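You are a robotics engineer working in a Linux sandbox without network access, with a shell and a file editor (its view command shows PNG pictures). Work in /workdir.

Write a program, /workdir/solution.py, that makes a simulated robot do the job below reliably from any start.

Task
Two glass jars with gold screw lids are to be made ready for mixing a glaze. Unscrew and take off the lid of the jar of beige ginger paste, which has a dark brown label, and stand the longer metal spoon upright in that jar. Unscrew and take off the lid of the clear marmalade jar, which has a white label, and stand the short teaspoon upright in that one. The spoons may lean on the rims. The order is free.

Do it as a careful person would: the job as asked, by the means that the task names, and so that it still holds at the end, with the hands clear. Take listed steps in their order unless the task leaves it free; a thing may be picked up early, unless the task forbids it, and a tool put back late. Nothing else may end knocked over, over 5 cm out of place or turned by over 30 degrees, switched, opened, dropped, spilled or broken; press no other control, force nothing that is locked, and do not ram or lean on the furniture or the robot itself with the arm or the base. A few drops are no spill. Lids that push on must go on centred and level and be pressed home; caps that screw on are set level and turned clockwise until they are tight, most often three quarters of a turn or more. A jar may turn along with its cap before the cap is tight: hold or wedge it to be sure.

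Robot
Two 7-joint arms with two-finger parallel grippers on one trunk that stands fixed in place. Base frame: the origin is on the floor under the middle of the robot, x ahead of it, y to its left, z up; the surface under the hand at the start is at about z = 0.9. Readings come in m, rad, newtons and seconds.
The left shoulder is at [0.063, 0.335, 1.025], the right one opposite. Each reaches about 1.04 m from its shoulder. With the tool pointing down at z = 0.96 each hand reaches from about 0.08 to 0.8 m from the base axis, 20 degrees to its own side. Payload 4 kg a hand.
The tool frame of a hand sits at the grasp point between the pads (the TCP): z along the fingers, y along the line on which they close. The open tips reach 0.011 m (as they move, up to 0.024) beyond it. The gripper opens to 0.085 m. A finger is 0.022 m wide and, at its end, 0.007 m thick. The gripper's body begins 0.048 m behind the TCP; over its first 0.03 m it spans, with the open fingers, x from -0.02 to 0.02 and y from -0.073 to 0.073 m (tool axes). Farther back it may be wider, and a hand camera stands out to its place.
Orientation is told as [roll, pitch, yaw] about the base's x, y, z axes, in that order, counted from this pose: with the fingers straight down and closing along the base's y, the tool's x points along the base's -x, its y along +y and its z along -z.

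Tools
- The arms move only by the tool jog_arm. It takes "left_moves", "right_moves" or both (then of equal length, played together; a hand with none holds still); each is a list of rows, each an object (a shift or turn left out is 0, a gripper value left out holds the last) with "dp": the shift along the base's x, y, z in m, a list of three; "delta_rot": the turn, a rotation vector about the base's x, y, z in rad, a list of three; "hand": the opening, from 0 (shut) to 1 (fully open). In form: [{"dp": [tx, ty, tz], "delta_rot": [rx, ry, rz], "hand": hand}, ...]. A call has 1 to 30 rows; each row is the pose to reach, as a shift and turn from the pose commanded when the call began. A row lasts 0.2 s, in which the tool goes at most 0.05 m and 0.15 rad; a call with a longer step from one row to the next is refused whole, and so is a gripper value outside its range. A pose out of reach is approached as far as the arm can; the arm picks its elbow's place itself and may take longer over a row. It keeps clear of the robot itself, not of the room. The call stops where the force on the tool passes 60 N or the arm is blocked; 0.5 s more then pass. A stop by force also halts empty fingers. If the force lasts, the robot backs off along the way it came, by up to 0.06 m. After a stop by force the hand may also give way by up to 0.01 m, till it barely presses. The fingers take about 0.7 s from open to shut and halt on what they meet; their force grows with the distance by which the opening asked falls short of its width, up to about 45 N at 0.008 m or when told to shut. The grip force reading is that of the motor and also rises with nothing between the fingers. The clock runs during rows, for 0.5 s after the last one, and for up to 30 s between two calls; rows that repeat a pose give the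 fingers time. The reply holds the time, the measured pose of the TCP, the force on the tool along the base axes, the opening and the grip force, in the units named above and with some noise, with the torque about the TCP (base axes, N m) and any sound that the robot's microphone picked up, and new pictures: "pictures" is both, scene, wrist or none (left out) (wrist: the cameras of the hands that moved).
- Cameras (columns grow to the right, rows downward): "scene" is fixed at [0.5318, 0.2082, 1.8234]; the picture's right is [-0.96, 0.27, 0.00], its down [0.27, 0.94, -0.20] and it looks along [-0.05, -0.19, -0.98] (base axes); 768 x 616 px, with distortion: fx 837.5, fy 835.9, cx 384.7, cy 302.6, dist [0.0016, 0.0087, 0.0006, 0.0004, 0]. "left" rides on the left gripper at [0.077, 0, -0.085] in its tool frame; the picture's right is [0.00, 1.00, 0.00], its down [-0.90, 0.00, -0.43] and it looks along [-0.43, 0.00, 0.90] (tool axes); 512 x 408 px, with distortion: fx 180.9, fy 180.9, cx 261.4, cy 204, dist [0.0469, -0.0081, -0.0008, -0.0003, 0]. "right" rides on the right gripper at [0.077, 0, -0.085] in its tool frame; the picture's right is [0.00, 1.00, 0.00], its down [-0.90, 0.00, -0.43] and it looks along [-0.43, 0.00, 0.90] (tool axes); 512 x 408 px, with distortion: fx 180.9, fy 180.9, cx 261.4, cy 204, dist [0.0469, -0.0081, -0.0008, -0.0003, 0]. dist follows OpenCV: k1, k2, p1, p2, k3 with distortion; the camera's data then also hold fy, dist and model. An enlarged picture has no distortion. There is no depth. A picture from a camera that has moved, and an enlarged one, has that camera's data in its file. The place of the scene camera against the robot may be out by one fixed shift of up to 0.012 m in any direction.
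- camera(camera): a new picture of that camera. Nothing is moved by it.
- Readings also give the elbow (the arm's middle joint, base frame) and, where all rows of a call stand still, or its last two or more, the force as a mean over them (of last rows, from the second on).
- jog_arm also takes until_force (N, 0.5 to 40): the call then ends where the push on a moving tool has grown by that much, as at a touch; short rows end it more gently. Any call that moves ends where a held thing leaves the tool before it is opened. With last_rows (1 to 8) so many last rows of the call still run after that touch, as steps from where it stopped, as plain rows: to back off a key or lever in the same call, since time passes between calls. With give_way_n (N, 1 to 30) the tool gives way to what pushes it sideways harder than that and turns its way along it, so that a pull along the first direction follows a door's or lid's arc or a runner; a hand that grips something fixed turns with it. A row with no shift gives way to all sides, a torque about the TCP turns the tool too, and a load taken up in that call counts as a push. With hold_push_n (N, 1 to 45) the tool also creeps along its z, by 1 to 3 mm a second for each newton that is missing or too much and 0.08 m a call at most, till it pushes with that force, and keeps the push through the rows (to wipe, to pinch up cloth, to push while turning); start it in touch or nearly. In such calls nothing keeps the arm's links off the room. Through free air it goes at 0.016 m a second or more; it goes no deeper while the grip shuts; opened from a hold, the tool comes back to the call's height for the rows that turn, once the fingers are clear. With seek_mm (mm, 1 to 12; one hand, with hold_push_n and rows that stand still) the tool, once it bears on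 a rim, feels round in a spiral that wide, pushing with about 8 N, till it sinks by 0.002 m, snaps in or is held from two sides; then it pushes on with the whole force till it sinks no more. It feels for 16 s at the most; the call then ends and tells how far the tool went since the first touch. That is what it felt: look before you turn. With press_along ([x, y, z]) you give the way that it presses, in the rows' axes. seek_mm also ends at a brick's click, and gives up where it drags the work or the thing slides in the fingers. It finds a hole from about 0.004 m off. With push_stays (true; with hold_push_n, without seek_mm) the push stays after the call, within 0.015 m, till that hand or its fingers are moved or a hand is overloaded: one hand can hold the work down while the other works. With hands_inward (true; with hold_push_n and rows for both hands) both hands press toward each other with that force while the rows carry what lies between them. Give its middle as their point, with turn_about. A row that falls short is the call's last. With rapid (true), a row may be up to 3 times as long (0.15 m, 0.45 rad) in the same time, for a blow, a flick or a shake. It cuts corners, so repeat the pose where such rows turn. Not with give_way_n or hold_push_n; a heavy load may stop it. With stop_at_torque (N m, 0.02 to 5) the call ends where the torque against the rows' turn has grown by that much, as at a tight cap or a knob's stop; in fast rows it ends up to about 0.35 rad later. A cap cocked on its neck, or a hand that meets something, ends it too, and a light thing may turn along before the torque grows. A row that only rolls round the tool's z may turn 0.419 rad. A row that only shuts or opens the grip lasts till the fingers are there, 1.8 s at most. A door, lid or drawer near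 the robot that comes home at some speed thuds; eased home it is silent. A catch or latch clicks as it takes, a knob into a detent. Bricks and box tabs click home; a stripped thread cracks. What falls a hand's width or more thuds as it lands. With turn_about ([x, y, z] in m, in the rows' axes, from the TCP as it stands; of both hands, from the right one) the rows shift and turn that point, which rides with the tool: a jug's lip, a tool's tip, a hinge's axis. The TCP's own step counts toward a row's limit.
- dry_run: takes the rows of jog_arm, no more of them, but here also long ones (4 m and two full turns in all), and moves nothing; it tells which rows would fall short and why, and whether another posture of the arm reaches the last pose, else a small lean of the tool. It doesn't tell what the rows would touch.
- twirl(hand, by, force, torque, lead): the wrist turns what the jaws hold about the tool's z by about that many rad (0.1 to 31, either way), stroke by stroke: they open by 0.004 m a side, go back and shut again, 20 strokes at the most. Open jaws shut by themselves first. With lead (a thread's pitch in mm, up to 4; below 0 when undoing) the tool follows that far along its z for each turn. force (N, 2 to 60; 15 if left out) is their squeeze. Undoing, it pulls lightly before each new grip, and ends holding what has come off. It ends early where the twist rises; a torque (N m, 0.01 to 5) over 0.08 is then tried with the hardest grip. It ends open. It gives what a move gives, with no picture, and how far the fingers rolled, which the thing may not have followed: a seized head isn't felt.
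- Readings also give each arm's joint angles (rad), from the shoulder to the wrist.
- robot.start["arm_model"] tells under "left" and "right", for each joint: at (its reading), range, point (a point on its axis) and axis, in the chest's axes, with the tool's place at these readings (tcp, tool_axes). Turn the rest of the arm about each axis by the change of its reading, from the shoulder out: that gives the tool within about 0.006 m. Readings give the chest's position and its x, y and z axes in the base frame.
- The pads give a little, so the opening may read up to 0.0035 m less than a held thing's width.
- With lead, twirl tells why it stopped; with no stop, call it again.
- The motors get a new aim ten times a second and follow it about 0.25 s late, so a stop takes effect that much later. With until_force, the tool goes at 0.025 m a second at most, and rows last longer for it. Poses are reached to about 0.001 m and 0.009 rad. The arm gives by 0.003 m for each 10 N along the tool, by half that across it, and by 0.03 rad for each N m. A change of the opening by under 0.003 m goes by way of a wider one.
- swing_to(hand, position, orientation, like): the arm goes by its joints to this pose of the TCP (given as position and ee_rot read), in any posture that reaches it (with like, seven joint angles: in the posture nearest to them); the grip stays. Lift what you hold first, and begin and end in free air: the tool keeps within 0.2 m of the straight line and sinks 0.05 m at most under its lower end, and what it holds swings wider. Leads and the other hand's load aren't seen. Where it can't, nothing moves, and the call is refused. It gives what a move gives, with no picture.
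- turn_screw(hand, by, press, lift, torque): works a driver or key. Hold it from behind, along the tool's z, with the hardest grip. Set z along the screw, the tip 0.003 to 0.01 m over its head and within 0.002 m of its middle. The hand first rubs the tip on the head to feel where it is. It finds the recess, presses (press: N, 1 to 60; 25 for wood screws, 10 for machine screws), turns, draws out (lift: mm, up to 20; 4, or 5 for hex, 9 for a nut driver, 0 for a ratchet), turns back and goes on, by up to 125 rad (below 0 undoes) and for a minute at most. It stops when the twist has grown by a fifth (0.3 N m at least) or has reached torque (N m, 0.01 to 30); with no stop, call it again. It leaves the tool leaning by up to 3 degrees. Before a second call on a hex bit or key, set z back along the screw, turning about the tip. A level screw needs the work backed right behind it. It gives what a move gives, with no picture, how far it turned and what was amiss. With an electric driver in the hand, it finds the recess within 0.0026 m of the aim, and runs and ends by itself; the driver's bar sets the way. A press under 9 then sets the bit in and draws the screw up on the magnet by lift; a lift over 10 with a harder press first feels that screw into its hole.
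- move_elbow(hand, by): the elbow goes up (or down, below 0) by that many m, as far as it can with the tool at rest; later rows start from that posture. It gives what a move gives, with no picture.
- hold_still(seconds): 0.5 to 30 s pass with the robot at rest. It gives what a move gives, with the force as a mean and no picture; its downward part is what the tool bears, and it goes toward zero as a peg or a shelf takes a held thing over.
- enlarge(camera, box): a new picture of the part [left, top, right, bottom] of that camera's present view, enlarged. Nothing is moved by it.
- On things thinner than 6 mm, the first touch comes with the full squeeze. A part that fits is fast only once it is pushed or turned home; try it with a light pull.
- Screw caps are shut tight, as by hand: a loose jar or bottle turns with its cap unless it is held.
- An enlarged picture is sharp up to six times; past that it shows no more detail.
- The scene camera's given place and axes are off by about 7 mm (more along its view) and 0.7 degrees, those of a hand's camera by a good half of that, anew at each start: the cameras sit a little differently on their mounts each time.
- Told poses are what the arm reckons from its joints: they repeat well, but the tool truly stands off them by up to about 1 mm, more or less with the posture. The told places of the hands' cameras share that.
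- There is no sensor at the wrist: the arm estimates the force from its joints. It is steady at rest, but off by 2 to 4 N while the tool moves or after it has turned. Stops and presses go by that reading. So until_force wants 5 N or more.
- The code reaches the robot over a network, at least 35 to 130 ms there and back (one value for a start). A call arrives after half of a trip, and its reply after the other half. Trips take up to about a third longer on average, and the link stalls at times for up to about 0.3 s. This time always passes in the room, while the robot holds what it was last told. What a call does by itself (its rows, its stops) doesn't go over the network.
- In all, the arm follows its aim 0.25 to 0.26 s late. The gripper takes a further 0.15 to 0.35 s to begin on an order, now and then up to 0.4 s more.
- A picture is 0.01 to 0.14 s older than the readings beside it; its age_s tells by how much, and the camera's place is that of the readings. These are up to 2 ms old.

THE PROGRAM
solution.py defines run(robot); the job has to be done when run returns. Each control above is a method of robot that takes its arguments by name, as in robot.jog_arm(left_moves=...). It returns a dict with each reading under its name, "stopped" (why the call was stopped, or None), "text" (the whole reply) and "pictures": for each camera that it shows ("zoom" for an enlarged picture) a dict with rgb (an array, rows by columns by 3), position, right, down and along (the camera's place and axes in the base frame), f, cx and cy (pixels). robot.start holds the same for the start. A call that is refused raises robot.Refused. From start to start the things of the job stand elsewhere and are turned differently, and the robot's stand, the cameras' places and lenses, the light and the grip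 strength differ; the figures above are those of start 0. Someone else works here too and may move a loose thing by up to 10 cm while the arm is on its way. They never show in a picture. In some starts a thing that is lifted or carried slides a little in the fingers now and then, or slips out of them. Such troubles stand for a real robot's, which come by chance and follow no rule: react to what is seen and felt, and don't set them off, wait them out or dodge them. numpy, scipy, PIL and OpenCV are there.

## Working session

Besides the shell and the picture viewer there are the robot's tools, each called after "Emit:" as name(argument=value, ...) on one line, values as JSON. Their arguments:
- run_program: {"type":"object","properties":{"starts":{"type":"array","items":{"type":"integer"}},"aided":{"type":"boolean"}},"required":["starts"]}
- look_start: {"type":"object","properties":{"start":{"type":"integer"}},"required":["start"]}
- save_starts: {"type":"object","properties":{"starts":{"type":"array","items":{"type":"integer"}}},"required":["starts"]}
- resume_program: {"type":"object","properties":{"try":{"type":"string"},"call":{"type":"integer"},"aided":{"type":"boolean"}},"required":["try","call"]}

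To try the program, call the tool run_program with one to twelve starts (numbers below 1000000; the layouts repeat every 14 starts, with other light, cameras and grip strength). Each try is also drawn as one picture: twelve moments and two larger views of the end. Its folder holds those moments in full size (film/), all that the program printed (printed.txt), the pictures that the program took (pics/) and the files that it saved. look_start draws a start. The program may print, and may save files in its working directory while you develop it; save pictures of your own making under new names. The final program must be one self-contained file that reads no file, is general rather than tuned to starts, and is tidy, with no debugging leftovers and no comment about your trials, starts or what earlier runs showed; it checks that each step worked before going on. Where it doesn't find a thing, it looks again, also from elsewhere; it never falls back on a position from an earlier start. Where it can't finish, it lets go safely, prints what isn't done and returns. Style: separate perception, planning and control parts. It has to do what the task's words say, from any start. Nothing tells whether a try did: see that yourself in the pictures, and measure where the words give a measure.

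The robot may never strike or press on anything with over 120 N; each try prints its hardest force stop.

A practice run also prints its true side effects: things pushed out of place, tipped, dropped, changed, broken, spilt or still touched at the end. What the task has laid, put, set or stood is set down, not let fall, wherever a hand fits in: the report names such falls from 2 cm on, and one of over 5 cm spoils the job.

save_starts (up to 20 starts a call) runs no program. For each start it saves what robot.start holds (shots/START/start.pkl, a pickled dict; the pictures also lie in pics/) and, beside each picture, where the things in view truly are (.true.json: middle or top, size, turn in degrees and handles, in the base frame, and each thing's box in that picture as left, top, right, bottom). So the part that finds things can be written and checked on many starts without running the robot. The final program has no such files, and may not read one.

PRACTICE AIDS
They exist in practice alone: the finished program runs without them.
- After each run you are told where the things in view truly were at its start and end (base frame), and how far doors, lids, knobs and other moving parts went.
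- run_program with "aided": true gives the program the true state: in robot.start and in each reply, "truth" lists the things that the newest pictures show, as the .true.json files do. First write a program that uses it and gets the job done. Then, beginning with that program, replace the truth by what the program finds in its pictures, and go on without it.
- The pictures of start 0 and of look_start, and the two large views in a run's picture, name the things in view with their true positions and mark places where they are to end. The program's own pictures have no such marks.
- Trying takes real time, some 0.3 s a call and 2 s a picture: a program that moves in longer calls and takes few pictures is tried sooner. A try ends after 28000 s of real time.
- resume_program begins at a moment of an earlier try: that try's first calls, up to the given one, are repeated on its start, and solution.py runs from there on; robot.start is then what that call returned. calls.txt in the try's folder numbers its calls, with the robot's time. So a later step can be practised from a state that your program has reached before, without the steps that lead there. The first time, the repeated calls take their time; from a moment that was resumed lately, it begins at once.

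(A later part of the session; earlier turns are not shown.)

View /workdir/dev/m0.png

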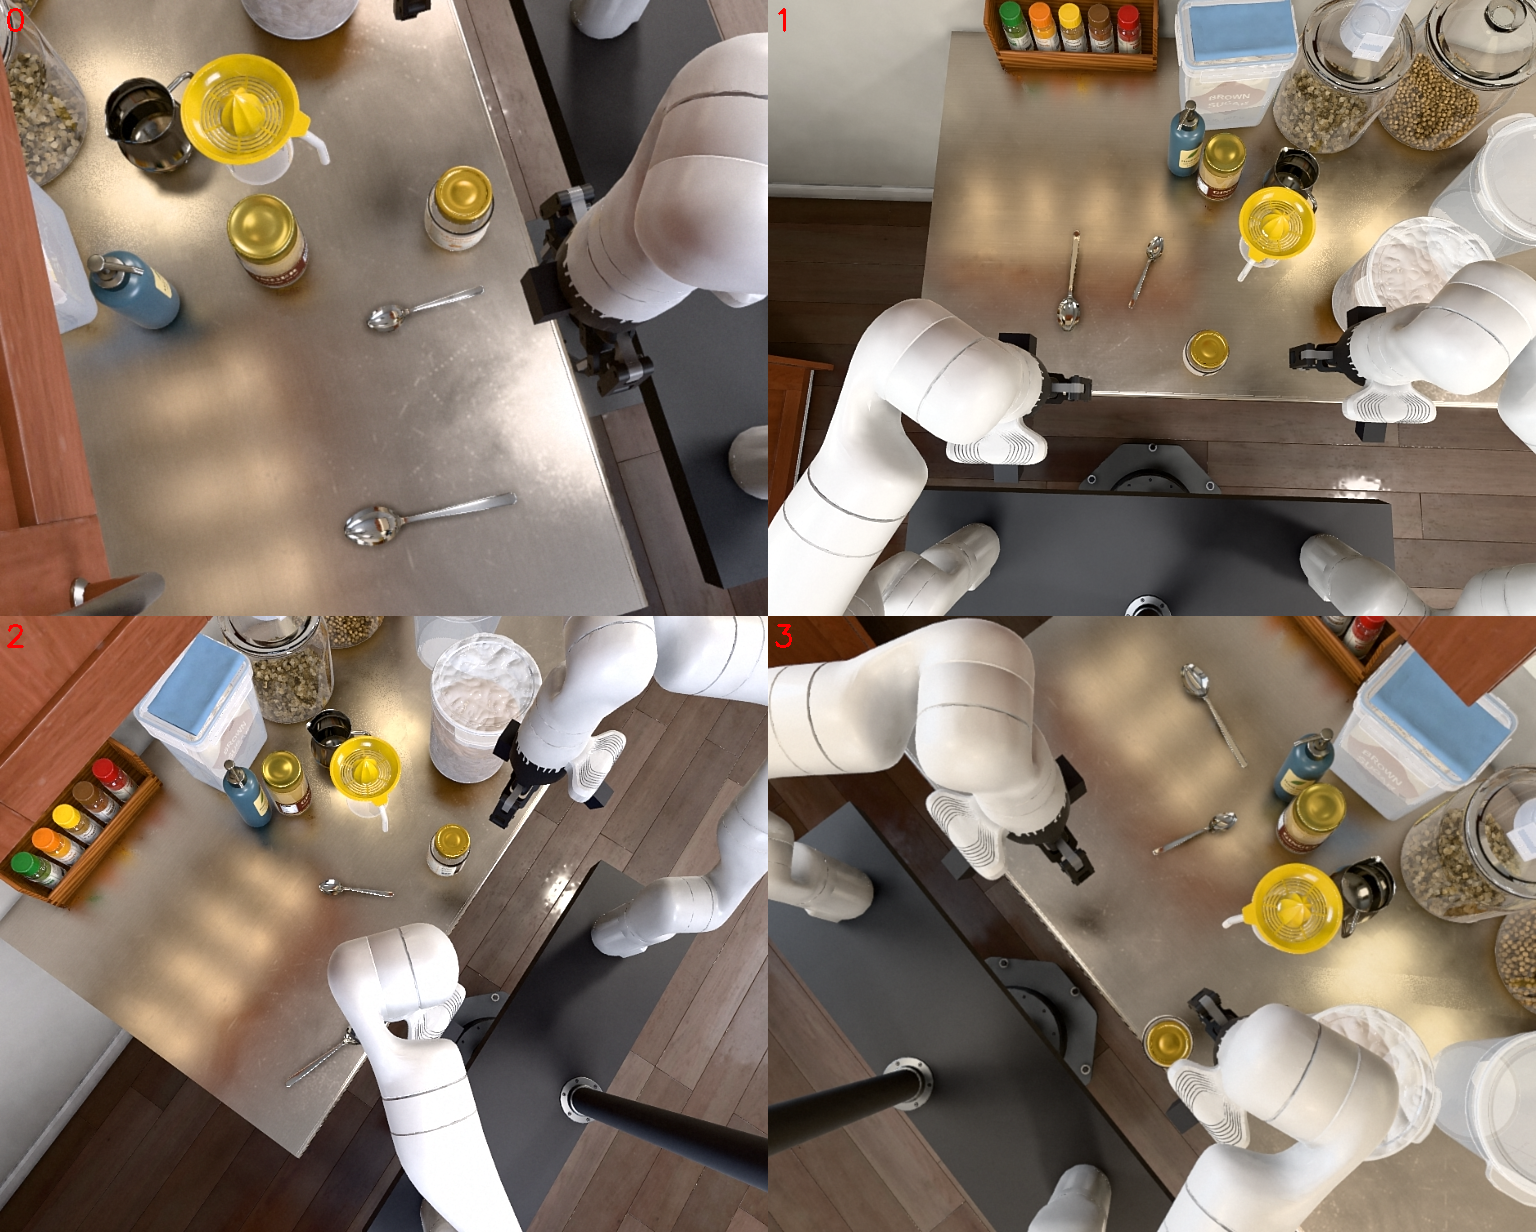

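View /workdir/dev/m1.png

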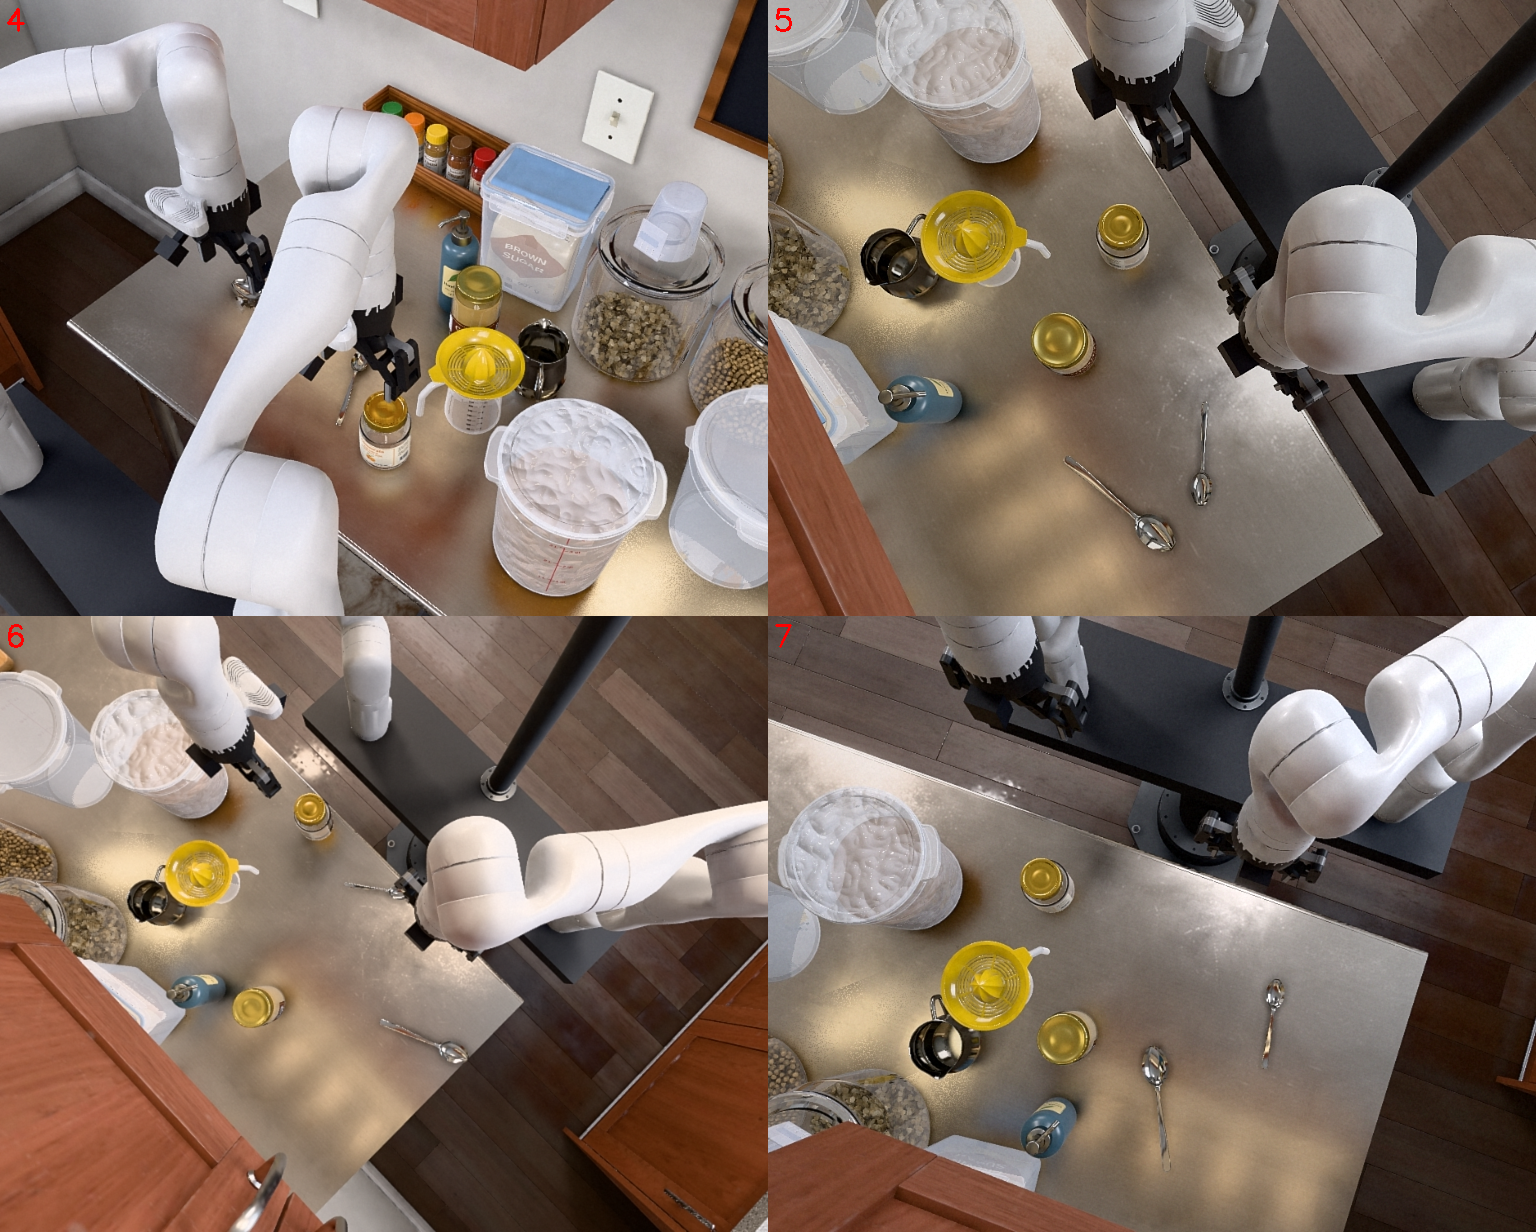

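View /workdir/dev/m2.png

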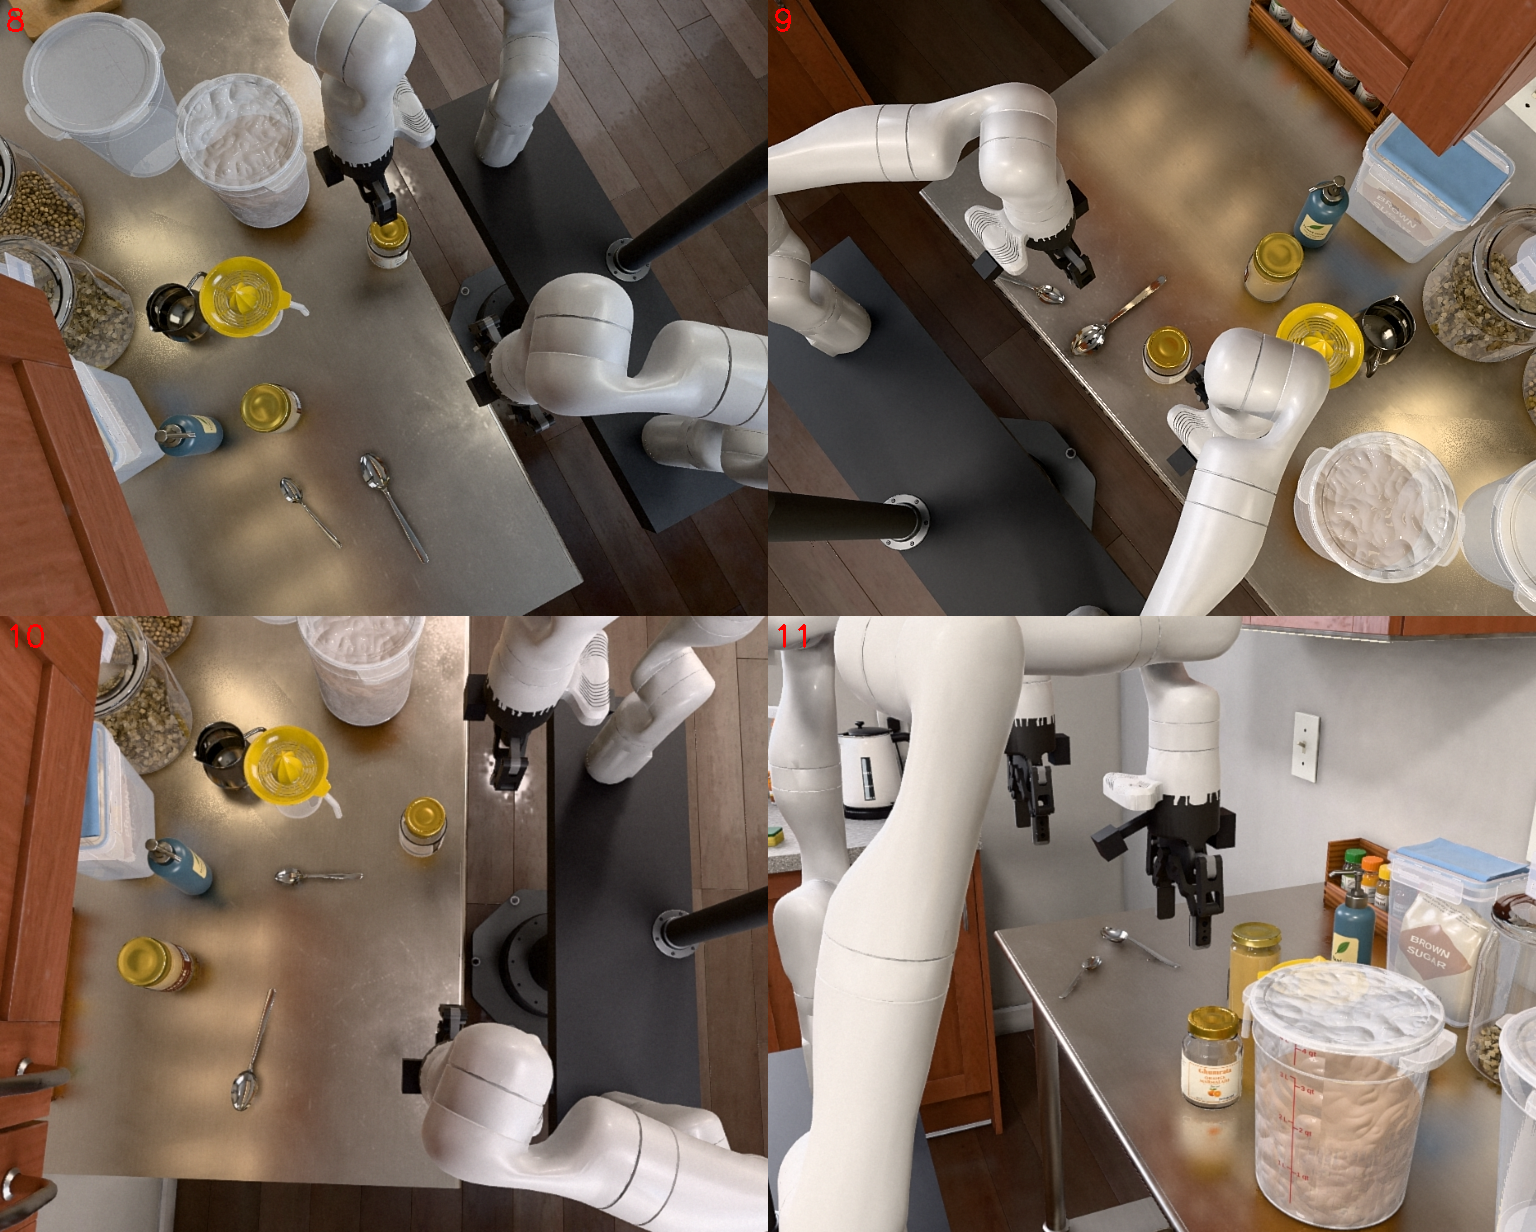

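View /workdir/dev/m3.png

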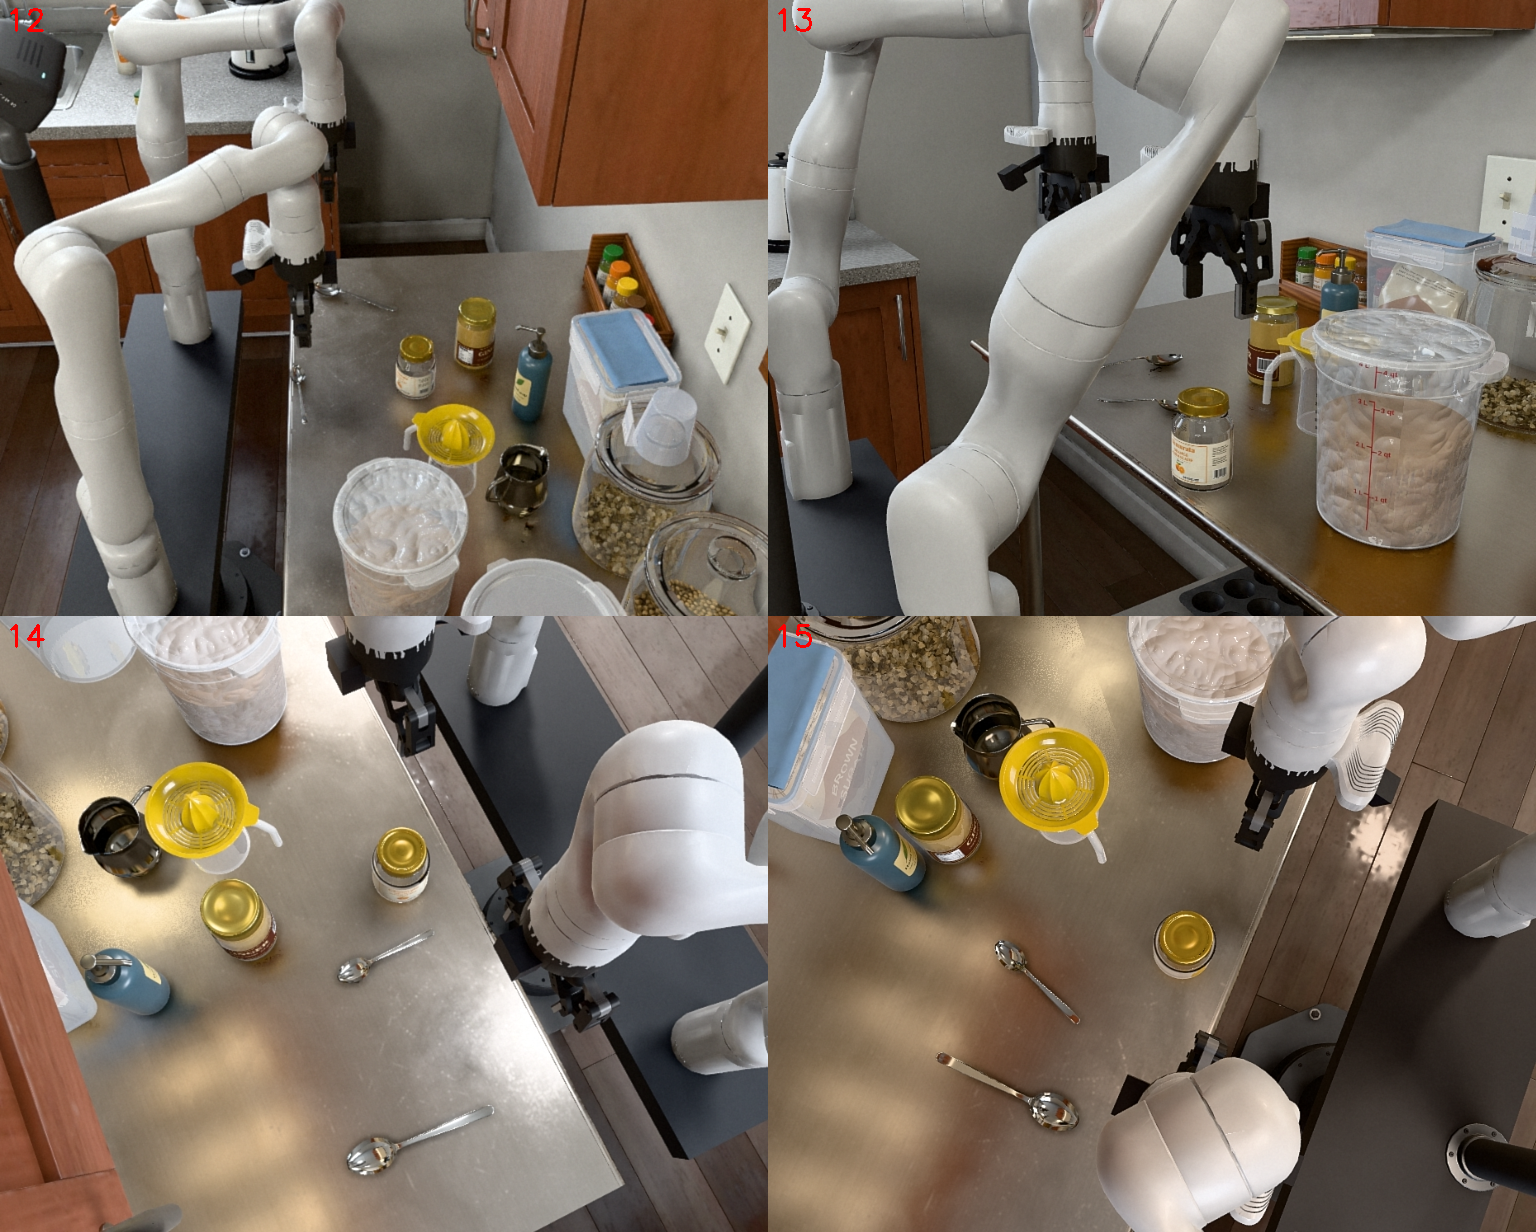

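```bash
cd /workdir; python3 - <<'E'
import json,pickle,numpy as np
allth={}
for i in range(20):
    th=allth.setdefault(i%14,{})
    for c in ['scene','left','right']:
        for t in json.load(open(f'/workdir/shots/{i}/pics/000_{c}.true.json'))['things']: th.setdefault(t['name'],t)
for i in range(14):
    print(i, '; '.join(f"{n}:{t['centre'][:2]}" for n,t in sorted(allth[i].items()) if n in('batter tub','yellow citrus reamer','hand soap bottle','hand soap pump','steel milk jug','ginger jar','jam jar','front lid clip')), allth[i]['batter tub']['yaw'])
seen=set()
for i in range(14):
    for n,t in allth[i].items():
        if n not in seen: seen.add(n); print(i,t)
E
```

```text
0 batter tub:[0.473, -0.385]; front lid clip:[0.788, -0.116]; hand soap bottle:[0.733, -0.04]; hand soap pump:[0.725, -0.036]; steel milk jug:[0.669, -0.236]; yellow citrus reamer:[0.574, -0.187] -90.0Traceback (most recent call last):
  File "<stdin>", line 8, in <module>
  File "<stdin>", line 8, in <genexpr>
KeyError: 'centre'
```

```bash
cd /workdir; python3 - <<'E'
import pickle,cv2,numpy as np
def L(i): return pickle.load(open(f'/workdir/shots/{i}/start.pkl','rb'))
rows=[]
for i in [1,10,12]:
    s=L(i); rows.append(np.vstack([s['pictures'][c]['rgb'][...,::-1] for c in ['right','left']]))
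cv2.imwrite('dev/w.png',np.hstack(rows))
E
```

```text
(no output)
```

View /workdir/dev/w.png

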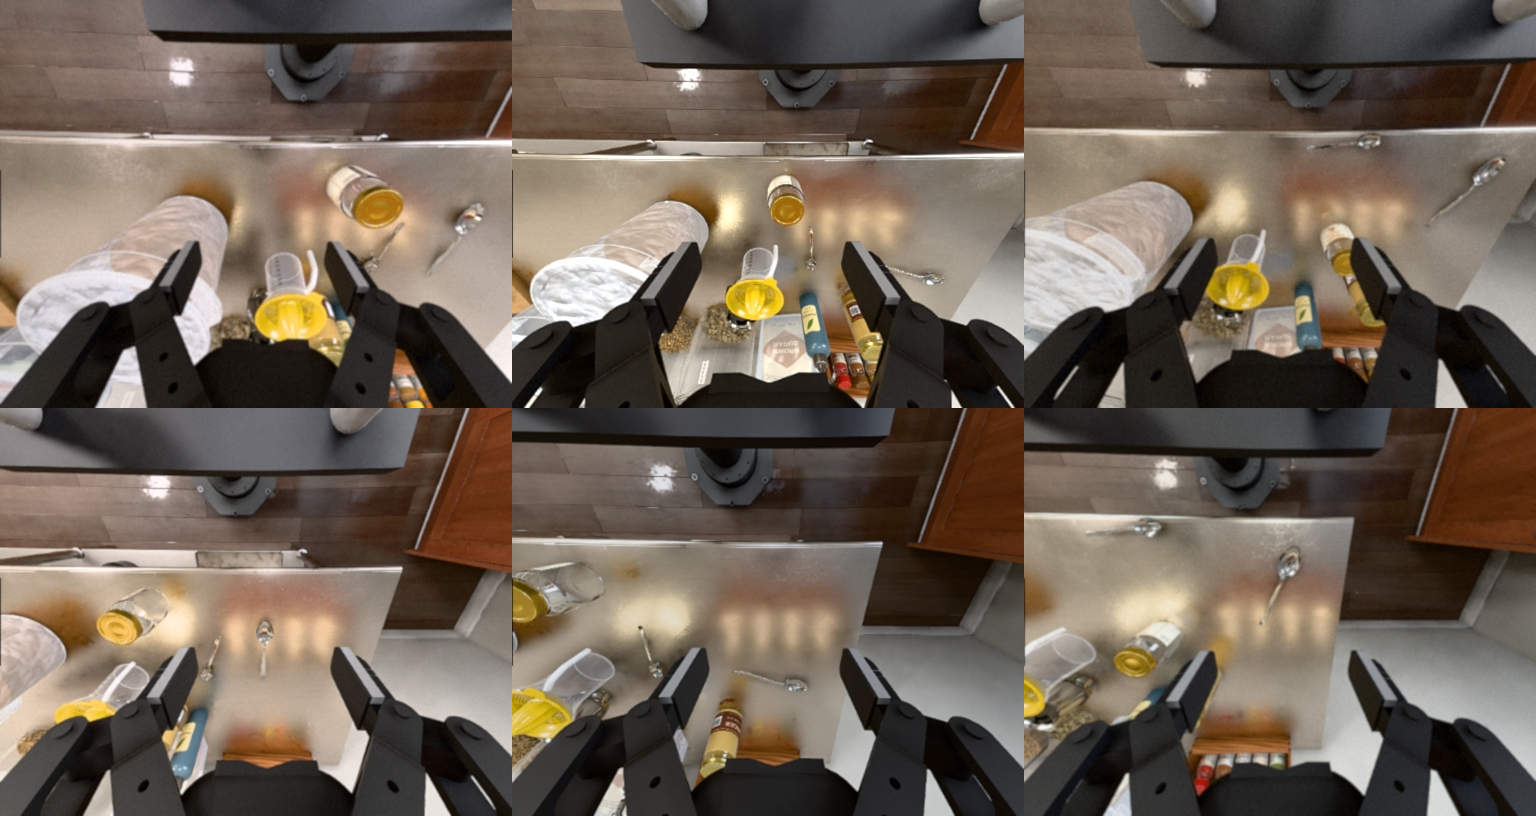

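```bash
cd /workdir; python3 - <<'E'
import json,pickle,numpy as np
allth={}
for i in range(20):
    th=allth.setdefault(i%14,{})
    for c in ['scene','left','right']:
        for t in json.load(open(f'/workdir/shots/{i}/pics/000_{c}.true.json'))['things']: th.setdefault(t['name'],t)
for i in range(14):
    print(i, '; '.join(f"{n[:12]}:{t['centre'][:2]}" for n,t in sorted(allth[i].items()) if 'centre' in t and n in('batter tub','yellow citrus reamer','hand soap bottle','hand soap pump','steel milk jug','ginger jar','jam jar','front lid clip')))
seen=set()
for i in range(14):
    for n,t in allth[i].items():
        if n not in seen: seen.add(n); print(i,t)
E
```

```text
0 batter tub:[0.473, -0.385]; front lid cl:[0.788, -0.116]; hand soap bo:[0.733, -0.04]; hand soap pu:[0.725, -0.036]; steel milk j:[0.669, -0.236]; yellow citru:[0.574, -0.187]
1 batter tub:[0.523, -0.385]; hand soap pu:[0.775, -0.036]; steel milk j:[0.719, -0.236]; yellow citru:[0.624, -0.187]
2 batter tub:[0.523, -0.435]; hand soap pu:[0.775, -0.086]; steel milk j:[0.719, -0.286]; yellow citru:[0.624, -0.237]
3 batter tub:[0.473, -0.385]; hand soap pu:[0.725, -0.036]; steel milk j:[0.669, -0.236]; yellow citru:[0.574, -0.187]
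4 batter tub:[0.423, -0.435]; front lid cl:[0.738, -0.166]; hand soap bo:[0.683, -0.09]; hand soap pu:[0.675, -0.086]; steel milk j:[0.619, -0.286]; yellow citru:[0.524, -0.237]
5 batter tub:[0.473, -0.385]; front lid cl:[0.788, -0.116]; hand soap bo:[0.733, -0.04]; hand soap pu:[0.725, -0.036]; steel milk j:[0.669, -0.236]; yellow citru:[0.574, -0.187]
6 batter tub:[0.473, -0.435]; front lid cl:[0.788, -0.166]; hand soap bo:[0.733, -0.09]; hand soap pu:[0.725, -0.086]; steel milk j:[0.669, -0.286]; yellow citru:[0.574, -0.237]
7 batter tub:[0.523, -0.385]; hand soap pu:[0.775, -0.036]; yellow citru:[0.624, -0.187]
8 batter tub:[0.523, -0.385]; front lid cl:[0.838, -0.116]; hand soap pu:[0.775, -0.036]; steel milk j:[0.719, -0.236]; yellow citru:[0.624, -0.187]
9 batter tub:[0.473, -0.435]; front lid cl:[0.788, -0.166]; hand soap bo:[0.733, -0.09]; hand soap pu:[0.725, -0.086]; steel milk j:[0.669, -0.286]; yellow citru:[0.574, -0.237]
10 batter tub:[0.523, -0.385]; yellow citru:[0.624, -0.187]
11 batter tub:[0.523, -0.335]; front lid cl:[0.838, -0.066]; hand soap bo:[0.783, 0.01]; hand soap pu:[0.775, 0.014]; steel milk j:[0.719, -0.186]; yellow citru:[0.624, -0.137]
12 batter tub:[0.473, -0.435]; hand soap bo:[0.733, -0.09]; hand soap pu:[0.725, -0.086]; steel milk j:[0.669, -0.286]; yellow citru:[0.574, -0.237]
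13 batter tub:[0.523, -0.385]; hand soap pu:[0.775, -0.036]; steel milk j:[0.719, -0.236]; yellow citru:[0.624, -0.187]
0 {'name': 'ginger paste jar', 'centre': [0.586, -0.057, 0.962], 'size': [0.075, 0.075, 0.125], 'yaw': 157.0, 'tilt': 0, 'foot_top_z': [0.9, 1.025], 'box': [228, 206, 309, 288]}
0 {'name': 'spoon', 'centre': [0.495, 0.267, 0.909], 'size': [0.189, 0.039, 0.018], 'yaw': -5.0, 'tilt': 0, 'foot_top_z': [0.9, 0.918], 'handles': [[0.469, 0.269, 0.908]], 'box': [344, 492, 517, 545]}
0 {'name': 'orange marmalade jar', 'centre': [0.376, -0.042, 0.951], 'size': [0.072, 0.072, 0.103], 'yaw': 160.0, 'tilt': 0, 'foot_top_z': [0.9, 1.003], 'box': [424, 180, 495, 251]}
0 {'name': 'teaspoon', 'centre': [0.437, 0.046, 0.907], 'size': [0.14, 0.029, 0.014], 'yaw': 2.0, 'tilt': 0, 'foot_top_z': [0.9, 0.914], 'handles': [[0.418, 0.045, 0.907]], 'box': [367, 285, 485, 331]}
0 {'name': 'batter tub lid', 'centre': [0.473, -0.385, 1.105], 'size': [0.18, 0.18, 0.007], 'yaw': -90.0, 'tilt': 0, 'foot_top_z': [1.102, 1.108]}
0 {'name': 'yellow citrus reamer', 'centre': [0.574, -0.187, 1.03], 'size': [0.123, 0.128, 0.05], 'yaw': -90.0, 'tilt': 0, 'foot_top_z': [1.004, 1.055], 'box': [181, 54, 310, 165]}
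0 {'name': 'lid', 'centre': [0.376, -0.042, 0.999], 'size': [0.061, 0.061, 0.014], 'yaw': 160.0, 'tilt': 0, 'foot_top_z': [0.992, 1.006], 'box': [434, 166, 492, 224]}
0 {'name': 'batter tub', 'centre': [0.473, -0.385, 1.003], 'size': [0.203, 0.173, 0.206], 'yaw': -90.0, 'tilt': 0, 'foot_top_z': [0.9, 1.106], 'box': [235, -14, 362, 39]}
0 {'name': 'juicer cup', 'centre': [0.566, -0.187, 0.961], 'size': [0.121, 0.14, 0.121], 'yaw': -90.0, 'tilt': 0, 'foot_top_z': [0.9, 1.021], 'box': [201, 82, 329, 185]}
0 {'name': 'gold jar lid', 'centre': [0.586, -0.057, 1.022], 'size': [0.069, 0.069, 0.011], 'yaw': 157.0, 'tilt': 0, 'foot_top_z': [1.017, 1.028], 'box': [226, 194, 296, 261]}
0 {'name': 'steel milk jug', 'centre': [0.669, -0.236, 0.947], 'size': [0.12, 0.089, 0.094], 'yaw': -150.0, 'tilt': 0, 'foot_top_z': [0.9, 0.994], 'box': [104, 71, 194, 173]}
0 {'name': 'hand soap pump', 'centre': [0.725, -0.036, 1.091], 'moves': 'slides', 'axis': [0.0, 0.0, -1.0], 'now': -0.0, 'shut_open': [0.0, 0.012], 'box': [86, 254, 144, 276]}
0 {'name': 'front lid clip', 'centre': [0.788, -0.116, 1.1], 'handles': [[0.787, -0.116, 1.087]], 'moves': 'turns', 'axis': [-0.12, 0.99, 0.0], 'pivot': [0.787, -0.116, 1.116], 'now': 0.0, 'shut_open': [0.0, 110.0]}
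0 {'name': 'spare tub lid', 'centre': [0.627, -0.559, 1.107], 'size': [0.201, 0.195, 0.007], 'yaw': -90.0, 'tilt': 0, 'foot_top_z': [1.104, 1.11]}
0 {'name': 'hand soap bottle', 'centre': [0.733, -0.04, 0.986], 'size': [0.058, 0.058, 0.171], 'yaw': -65.0, 'tilt': 0, 'foot_top_z': [0.9, 1.071], 'box': [88, 250, 180, 329]}
0 {'name': 'spare tub', 'centre': [0.627, -0.562, 1.004], 'size': [0.188, 0.218, 0.208], 'yaw': -90.0, 'tilt': 0, 'foot_top_z': [0.9, 1.108]}
1 {'name': 'ginger jar', 'top': [0.744, -0.103, 0.905], 'size': [0.052, 0.052], 'yaw': -70.0}
2 {'name': 'jam jar', 'top': [0.433, -0.218, 0.904], 'size': [0.049, 0.049], 'yaw': 129.0}
```

```bash
cd /workdir
cat > dev/lib0.py <<'E'
import numpy as np, pickle, cv2
from scipy.spatial.transform import Rotation as Rot
R0=np.diag([-1.,1,-1])
def rpy2R(r): return Rot.from_euler('xyz',r).as_matrix()@R0
def R2rpy(R): return Rot.from_matrix(R@R0).as_euler('xyz')
def frame(z,x):
    z=np.array(z,float); z/=np.linalg.norm(z); x=np.array(x,float); x-=z*(x@z); x/=np.linalg.norm(x)
    return np.c_[x,np.cross(z,x),z]
class Kin:
    def __init__(s,start,side):
        m=start['arm_model'][side]; s.at=np.array(m['at']); s.rng=np.array(m['range'])
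        c=np.array(start['chest position']); s.pt=np.array(m['point'])+c; s.ax=np.array(m['axis']); s.ax/=np.linalg.norm(s.ax,axis=1)[:,None]
        s.tcp=np.array(m['tcp'])+c; s.R=np.array(m['tool_axes']).T
    def fk(s,q):
        R=np.eye(3); t=np.zeros(3); P=[];A=[]
        for i in range(7):
            P.append(R@s.pt[i]+t); A.append(R@s.ax[i])
            Ri=Rot.from_rotvec(s.ax[i]*(q[i]-s.at[i])).as_matrix()
            t=t+R@(s.pt[i]-Ri@s.pt[i]); R=R@Ri
        return R@s.tcp+t,R@s.R,np.array(P),np.array(A)
    def ik(s,p,R,q,n=100):
        q=np.array(q,float)
        for _ in range(n):
            pp,RR,P,A=s.fk(q); e=np.r_[p-pp,0.3*Rot.from_matrix(R@RR.T).as_rotvec()]
            if np.linalg.norm(e)<1e-4: break
            J=np.r_[np.cross(A,pp-P).T,0.3*A.T]
            dq=J.T@np.linalg.solve(J@J.T+1e-3*np.eye(6),e)
            q=np.clip(q+dq*min(1,0.4/np.abs(dq).max()),s.rng[:,0],s.rng[:,1])
        return q,np.linalg.norm(e)
class Bot:
    def __init__(s,robot): s.r=robot; s.last=robot.start; s.n=0
    def pose(s,h): return np.array(s.last[h+'_position']),rpy2R(s.last[h+'_ee_rot'])
    def q(s,h): return np.array(s.last[h+'_joint angles'])
    def call(s,name,**k):
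        r=getattr(s.r,name)(**k)
        if 'left_position' in r or 'right_position' in r: s.last={**s.last,**r}
        return r
    def rows(s,h,p,R,step=0.04,rstep=0.12,hand=None):
        p0,Rc=s.pose(h); dp=np.array(p)-p0; rv=Rot.from_matrix(R@Rc.T).as_rotvec()
        n=int(max(1,np.ceil(np.linalg.norm(dp)/step),np.ceil(np.linalg.norm(rv)/rstep)))
        rows=[dict(dp=list(dp*(i+1)/n),delta_rot=list(rv*(i+1)/n)) for i in range(n)]
        if hand is not None:
            for r in rows: r['hand']=hand
        return rows
    def move(s,h,p=None,R=None,step=0.04,rstep=0.12,hand=None,**k):
        if p is None: p=s.pose(h)[0]
        if R is None: R=s.pose(h)[1]
        while True:
            rows=s.rows(h,p,R,step,rstep,hand)
            r=s.call('jog_arm',**{h+'_moves':rows[:30]},**k)
            if r['stopped'] or len(rows)<=30: break
        pp,RR=s.pose(h)
        print('move',h,np.round(p,3),'err',np.round(pp-p,4),round(Rot.from_matrix(R@RR.T).magnitude(),3),'q',np.round(s.q(h),2),'elb',s.last[h+'_elbow'],'F',s.last[h+'_ft_force'],r['stopped'])
        return r
    def grip(s,h,w):
        r=s.call('jog_arm',**{h+'_moves':[dict(hand=float(np.clip(w/0.085,0,1)))]})
        print('grip',h,w,'gap',r[h+'_finger_gap'],r[h+'_gripper_force'],'F',r[h+'_ft_force'],r['stopped']); return r
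    def swing(s,h,p,R,like=None):
        k={} if like is None else dict(like=list(map(float,like)))
        r=s.call('swing_to',hand=h,position=list(map(float,p)),orientation=list(map(float,R2rpy(R))),**k)
        print('swing',h,np.round(p,3),'q',np.round(s.q(h),2),'elb',s.last[h+'_elbow'],r['stopped']); return r
    def shot(s,cam,tag,box=None):
        r=s.r.camera(camera=cam) if box is None else s.r.enlarge(camera=cam,box=box)
        p=list(r['pictures'].values())[0]
        pickle.dump(dict(pic=p,read={k:v for k,v in s.last.items() if k not in('pictures',)},truth=r.get('truth')),open(f'{tag}.pkl','wb'))
        return p
E
cat > solution.py <<'E'
import sys,os,time
print(os.getcwd())
sys.path.insert(0,'/workdir/dev')
from lib0 import *
def run(robot):
    b=Bot(robot)
    print([m for m in dir(robot) if not m.startswith('_')])
    print(type(robot.start.get('truth')), str(robot.start.get('truth'))[:300])
    b.move('right',[0.3,-0.3,1.25])
    # left hand horizontal, pointing -y, camera up
    R=frame([0,-1,0],[0,0,1])
    b.move('left',[0.5,0.1,1.2])
    b.move('left',R=frame([0,0,-1],[0,-1,0]))
    r=b.move('left',[0.5,0.0,1.1],R)
    print(r['text']); print(r.keys())
    b.shot('scene','a0'); p=b.shot('scene','a1',[150,100,650,500]); print({k:(v if k!='rgb' else v.shape) for k,v in p.items()})
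    b.move('left',R=frame([0,-1,0],[1,0,0]))
    b.shot('scene','a2'); b.shot('scene','a3',[150,100,650,500])
    b.grip('left',0)
    b.shot('scene','a4',[150,100,650,500])
    p=b.shot('left','a5',[128,102,384,306]); print({k:(v if k!='rgb' else v.shape) for k,v in p.items()})
    p=b.shot('left','a6',[0,0,512,408]); print({k:(v if k!='rgb' else v.shape) for k,v in p.items()})
    p=b.shot('left','a7',[200,100,300,300]); print({k:(v if k!='rgb' else v.shape) for k,v in p.items()})
E
```

```text
(no output)
```

Emit:
run_program(starts=[0], aided=true)

```text
start 0: the program ran to its end; ended at 16 s after 14 calls; force stops 0; side effects: none; picture: runs/002_start0/film.png
truly, at the start (base frame, m): ginger paste jar middle [0.586, -0.057, 0.962], turned 157.0 degrees; spoon middle [0.495, 0.267, 0.909], turned -5.0 degrees; orange marmalade jar middle [0.376, -0.042, 0.951], turned 160.0 degrees; teaspoon middle [0.437, 0.046, 0.907], turned 2.0 degrees; batter tub lid middle [0.473, -0.385, 1.105], turned -90.0 degrees; yellow citrus reamer middle [0.574, -0.187, 1.03], turned -90.0 degrees; lid middle [0.376, -0.042, 0.999], turned 160.0 degrees; batter tub middle [0.473, -0.385, 1.003], turned -90.0 degrees; juicer cup middle [0.566, -0.187, 0.961], turned -90.0 degrees; gold jar lid middle [0.586, -0.057, 1.022], turned 157.0 degrees; steel milk jug middle [0.669, -0.236, 0.947], turned -150.0 degrees; hand soap pump middle [0.725, -0.036, 1.091], slid to -0.0 (shut 0.0, open 0.012); front lid clip middle [0.788, -0.116, 1.1], turned to 0.0 degrees (shut 0.0, open 110.0); spare tub lid middle [0.627, -0.559, 1.107], turned -90.0 degrees; hand soap bottle middle [0.733, -0.04, 0.986], turned -65.0 degrees; spare tub middle [0.627, -0.562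, 1.004], turned -90.0 degrees
truly, at the end (base frame, m): ginger paste jar middle [0.586, -0.057, 0.962], turned 157.0 degrees; spoon middle [0.495, 0.267, 0.909], turned -5.0 degrees; orange marmalade jar middle [0.376, -0.042, 0.951], turned 160.0 degrees; teaspoon middle [0.437, 0.046, 0.907], turned 2.0 degrees; gold jar lid middle [0.586, -0.057, 1.022], turned 157.0 degrees; lid middle [0.376, -0.042, 0.999], turned 160.0 degrees; yellow citrus reamer middle [0.574, -0.187, 1.03], turned -90.0 degrees; hand soap pump middle [0.725, -0.036, 1.091], slid to -0.0 (shut 0.0, open 0.012); batter tub lid middle [0.473, -0.385, 1.105], turned -90.0 degrees; juicer cup middle [0.566, -0.187, 0.961], turned -90.0 degrees; hand soap bottle middle [0.733, -0.04, 0.986], turned -65.0 degrees; front lid clip middle [0.788, -0.116, 1.1], turned to 0.0 degrees (shut 0.0, open 110.0); batter tub middle [0.473, -0.385, 1.003], turned -90.0 degrees; steel milk jug middle [0.669, -0.236, 0.947], turned -150.0 degrees; blue cleaning cloth middle [0.845, -0.114, 1.121], its own corners [[0.876, -0.032, 1.129], [0.88, -0.036, 1.128], [0.797, -0.046, 1.122], [0.8, -0.043, 1.123]], 18% lying open; food box lid middle [0.852, -0.108, 1.116], turned -83.0 degrees
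truly, parts that move: hand soap pump slides from 0 (shut) to 12 (open) mm: -0 at the start, -0 to -0 on the way, -0 at the end; front lid clip turns from 0 (shut) to 110 (open) degrees: 0 at the start, 0 to 0 on the way, 0 at the end
87 -1.6   1.52  2.54] elb [0.3179, 0.3322, 1.3569] F [1.4, 0.0, 2.3] None
time: 10.4
left_position: [0.5, -0.0001, 1.1003]
left_ee_rot: [-2.009, 1.569, -0.431]
left_ft_force: [1.4, 0.0, 2.3]
left_torque: [0.38, 0.02, -0.67]
left_finger_gap: 0.0852
left_gripper_force: 0.1
left_joint angles: [0.012, 0.661, -0.049, 1.869, -1.6, 1.515, 2.536]
left_elbow: [0.3179, 0.3322, 1.3569]
right_position: [0.3, -0.3004, 1.2498]
right_ee_rot: [0.002, -0.002, 0.0]
right_ft_force: [0.8, 1.0, 1.3]
right_torque: [-0.24, -0.05, -0.03]
right_finger_gap: 0.0852
right_gripper_force: 0.0
right_joint angles: [-0.096, -0.119, -0.168, 1.306, -0.023, 1.951, 3.061]
right_elbow: [0.009, -0.3311, 1.443]
left joints allow a turn about the tool's z of: [0.524, -5.585]
chest position: [-0.0, -0.0, 1.0249]
chest axes: [[1.0, 0.0, 0.0], [0.0, 1.0, 0.0], [0.0, 0.0, 1.0]]
dict_keys(['stopped', 'text', 'time', 'left_position', 'left_ee_rot', 'left_ft_force', 'left_torque', 'left_finger_gap', 'left_gripper_force', 'left_joint angles', 'left_elbow', 'right_position', 'right_ee_rot', 'right_ft_force', 'right_torque', 'right_finger_gap', 'right_gripper_force', 'right_joint angles', 'right_elbow', "left joints allow a turn about the tool's z of", 'chest position', 'chest axes', 'truth', 'pictures'])
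{'position': array([0.5318, 0.2082, 1.8234]), 'right': array([-0.9618,  0.2738,  0.    ]), 'down': array([ 0.2685,  0.9432, -0.1954]), 'along': array([-0.0535, -0.1879, -0.9807]), 'f': 1284.1, 'cx': 360.6, 'cy': 311.3, 'age_s': 0.045, 'rgb': (614, 768, 3)}
move left [ 0.5 -0.   1.1] err [-0.0005  0.0007 -0.0006] 0.006 q [ 0.    0.67 -0.06  1.87 -1.59  1.52  0.96] elb [0.3202, 0.335, 1.3551] F [1.6, 0.0, 4.4] None
grip left 0 gap 0.0 32.0 F [1.4, 0.0, 4.4] None
{'position': array([0.5756, 0.0845, 1.0992]), 'right': array([0.0011, 0.0058, 1.    ]), 'down': array([-0.903 ,  0.4297, -0.0015]), 'along': array([-0.4297, -0.903 ,  0.0058]), 'f': 368.2, 'cx': 266.1, 'cy': 204.4, 'age_s': 0.053, 'rgb': (410, 512, 3)}
{'position': array([0.5756, 0.0845, 1.0992]), 'right': array([0.0011, 0.0058, 1.    ]), 'down': array([-0.903 ,  0.4297, -0.0015]), 'along': array([-0.4297, -0.903 ,  0.0058]), 'f': 189.5, 'cx': 258.0, 'cy': 204.2, 'age_s': 0.036, 'rgb': (410, 512, 3)}
{'position': array([0.5756, 0.0845, 1.0992]), 'right': array([0.0011, 0.0058, 1.    ]), 'down': array([-0.903 ,  0.4297, -0.0015]), 'along': array([-0.4297, -0.903 ,  0.0058]), 'f': 375.5, 'cx': 279.3, 'cy': 212.5, 'age_s': 0.053, 'rgb': (410, 512, 3)}
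```

```bash
cd /workdir; ls runs/002_start0 runs/002_start0/*/; cat runs/002_start0/calls.txt; head -12 runs/002_start0/printed.txt; python3 - <<'E'
import pickle,cv2,numpy as np,glob
d=glob.glob('runs/002_start0/**/a1.pkl',recursive=True); print(d)
d=d[0][:-6]
ims=[pickle.load(open(d+f'a{i}.pkl','rb'))['pic']['rgb'][...,::-1] for i in (1,3,4)]
cv2.imwrite('dev/v.png',np.hstack(ims[:2]))
E
```

```text
runs/002_start0:
a0.pkl
a1.pkl
a2.pkl
a3.pkl
a4.pkl
a5.pkl
a6.pkl
a7.pkl
calls.txt
film
film.png
pics
printed.txt
solution.py

runs/002_start0/film/:
00_0s.png
01_0s.png
02_7s.png
03_7s.png
04_7s.png
05_10s.png
06_10s.png
07_14s.png
08_14s.png
09_14s.png
10_16s.png
11_16s.png

runs/002_start0/pics/:
000_left.json
000_left.png
000_right.json
000_right.png
000_scene.json
000_scene.png
006_scene.json
006_scene.png
007_zoom.json
007_zoom.png
009_scene.json
009_scene.png
010_zoom.json
010_zoom.png
012_zoom.json
012_zoom.png
013_zoom.json
013_zoom.png
014_zoom.json
014_zoom.png
015_zoom.json
015_zoom.png
1 2.4 s jog_arm
2 3.8 s jog_arm
3 7.1 s jog_arm
4 10.4 s jog_arm
5 10.5 s camera
6 10.6 s enlarge
7 13.9 s jog_arm
8 13.9 s camera
9 14.0 s enlarge
10 15.6 s jog_arm
11 15.6 s enlarge
12 15.7 s enlarge
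13 15.8 s enlarge
14 15.8 s enlarge
/workdir/runs/002_start0
['Refused', 'start']
<class 'list'> [{'name': 'ginger paste jar', 'centre': [0.586, -0.057, 0.962], 'size': [0.075, 0.075, 0.125], 'yaw': 157.0, 'tilt': 0, 'foot_top_z': [0.9, 1.025]}, {'name': 'spoon', 'centre': [0.495, 0.267, 0.909], 'size': [0.189, 0.039, 0.018], 'yaw': -5.0, 'tilt': 0, 'foot_top_z': [0.9, 0.918], 'handles': [[0.46
move right [ 0.3  -0.3   1.25] err [-0.0003 -0.0005 -0.0001] 0.003 q [-0.09 -0.12 -0.16  1.31 -0.02  1.95  3.06] elb [0.0092, -0.331, 1.4422] F [1.9, 1.9, 1.2] None
move left [0.5 0.1 1.2] err [-0.0002  0.0006 -0.0001] 0.003 q [ 0.48  0.51 -0.01  0.68  0.    1.96  2.66] elb [0.2451, 0.2409, 1.3921] F [-0.7, -0.7, -0.1] None
move left [0.5   0.101 1.2  ] err [ 0.0006 -0.0008  0.0006] 0.004 q [ 0.6   0.51  0.3   0.68 -0.15  1.96  1.18] elb [0.2351, 0.2181, 1.3908] F [0.6, 0.3, 3.5] None
move left [0.5 0.  1.1] err [ 0.     -0.0001  0.0003] 0.007 q [ 0.01  0.66 -0.05  1.87 -1.6   1.52  2.54] elb [0.3179, 0.3322, 1.3569] F [1.4, 0.0, 2.3] None
time: 10.4
left_position: [0.5, -0.0001, 1.1003]
left_ee_rot: [-2.009, 1.569, -0.431]
left_ft_force: [1.4, 0.0, 2.3]
left_torque: [0.38, 0.02, -0.67]
['runs/002_start0/a1.pkl']
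```

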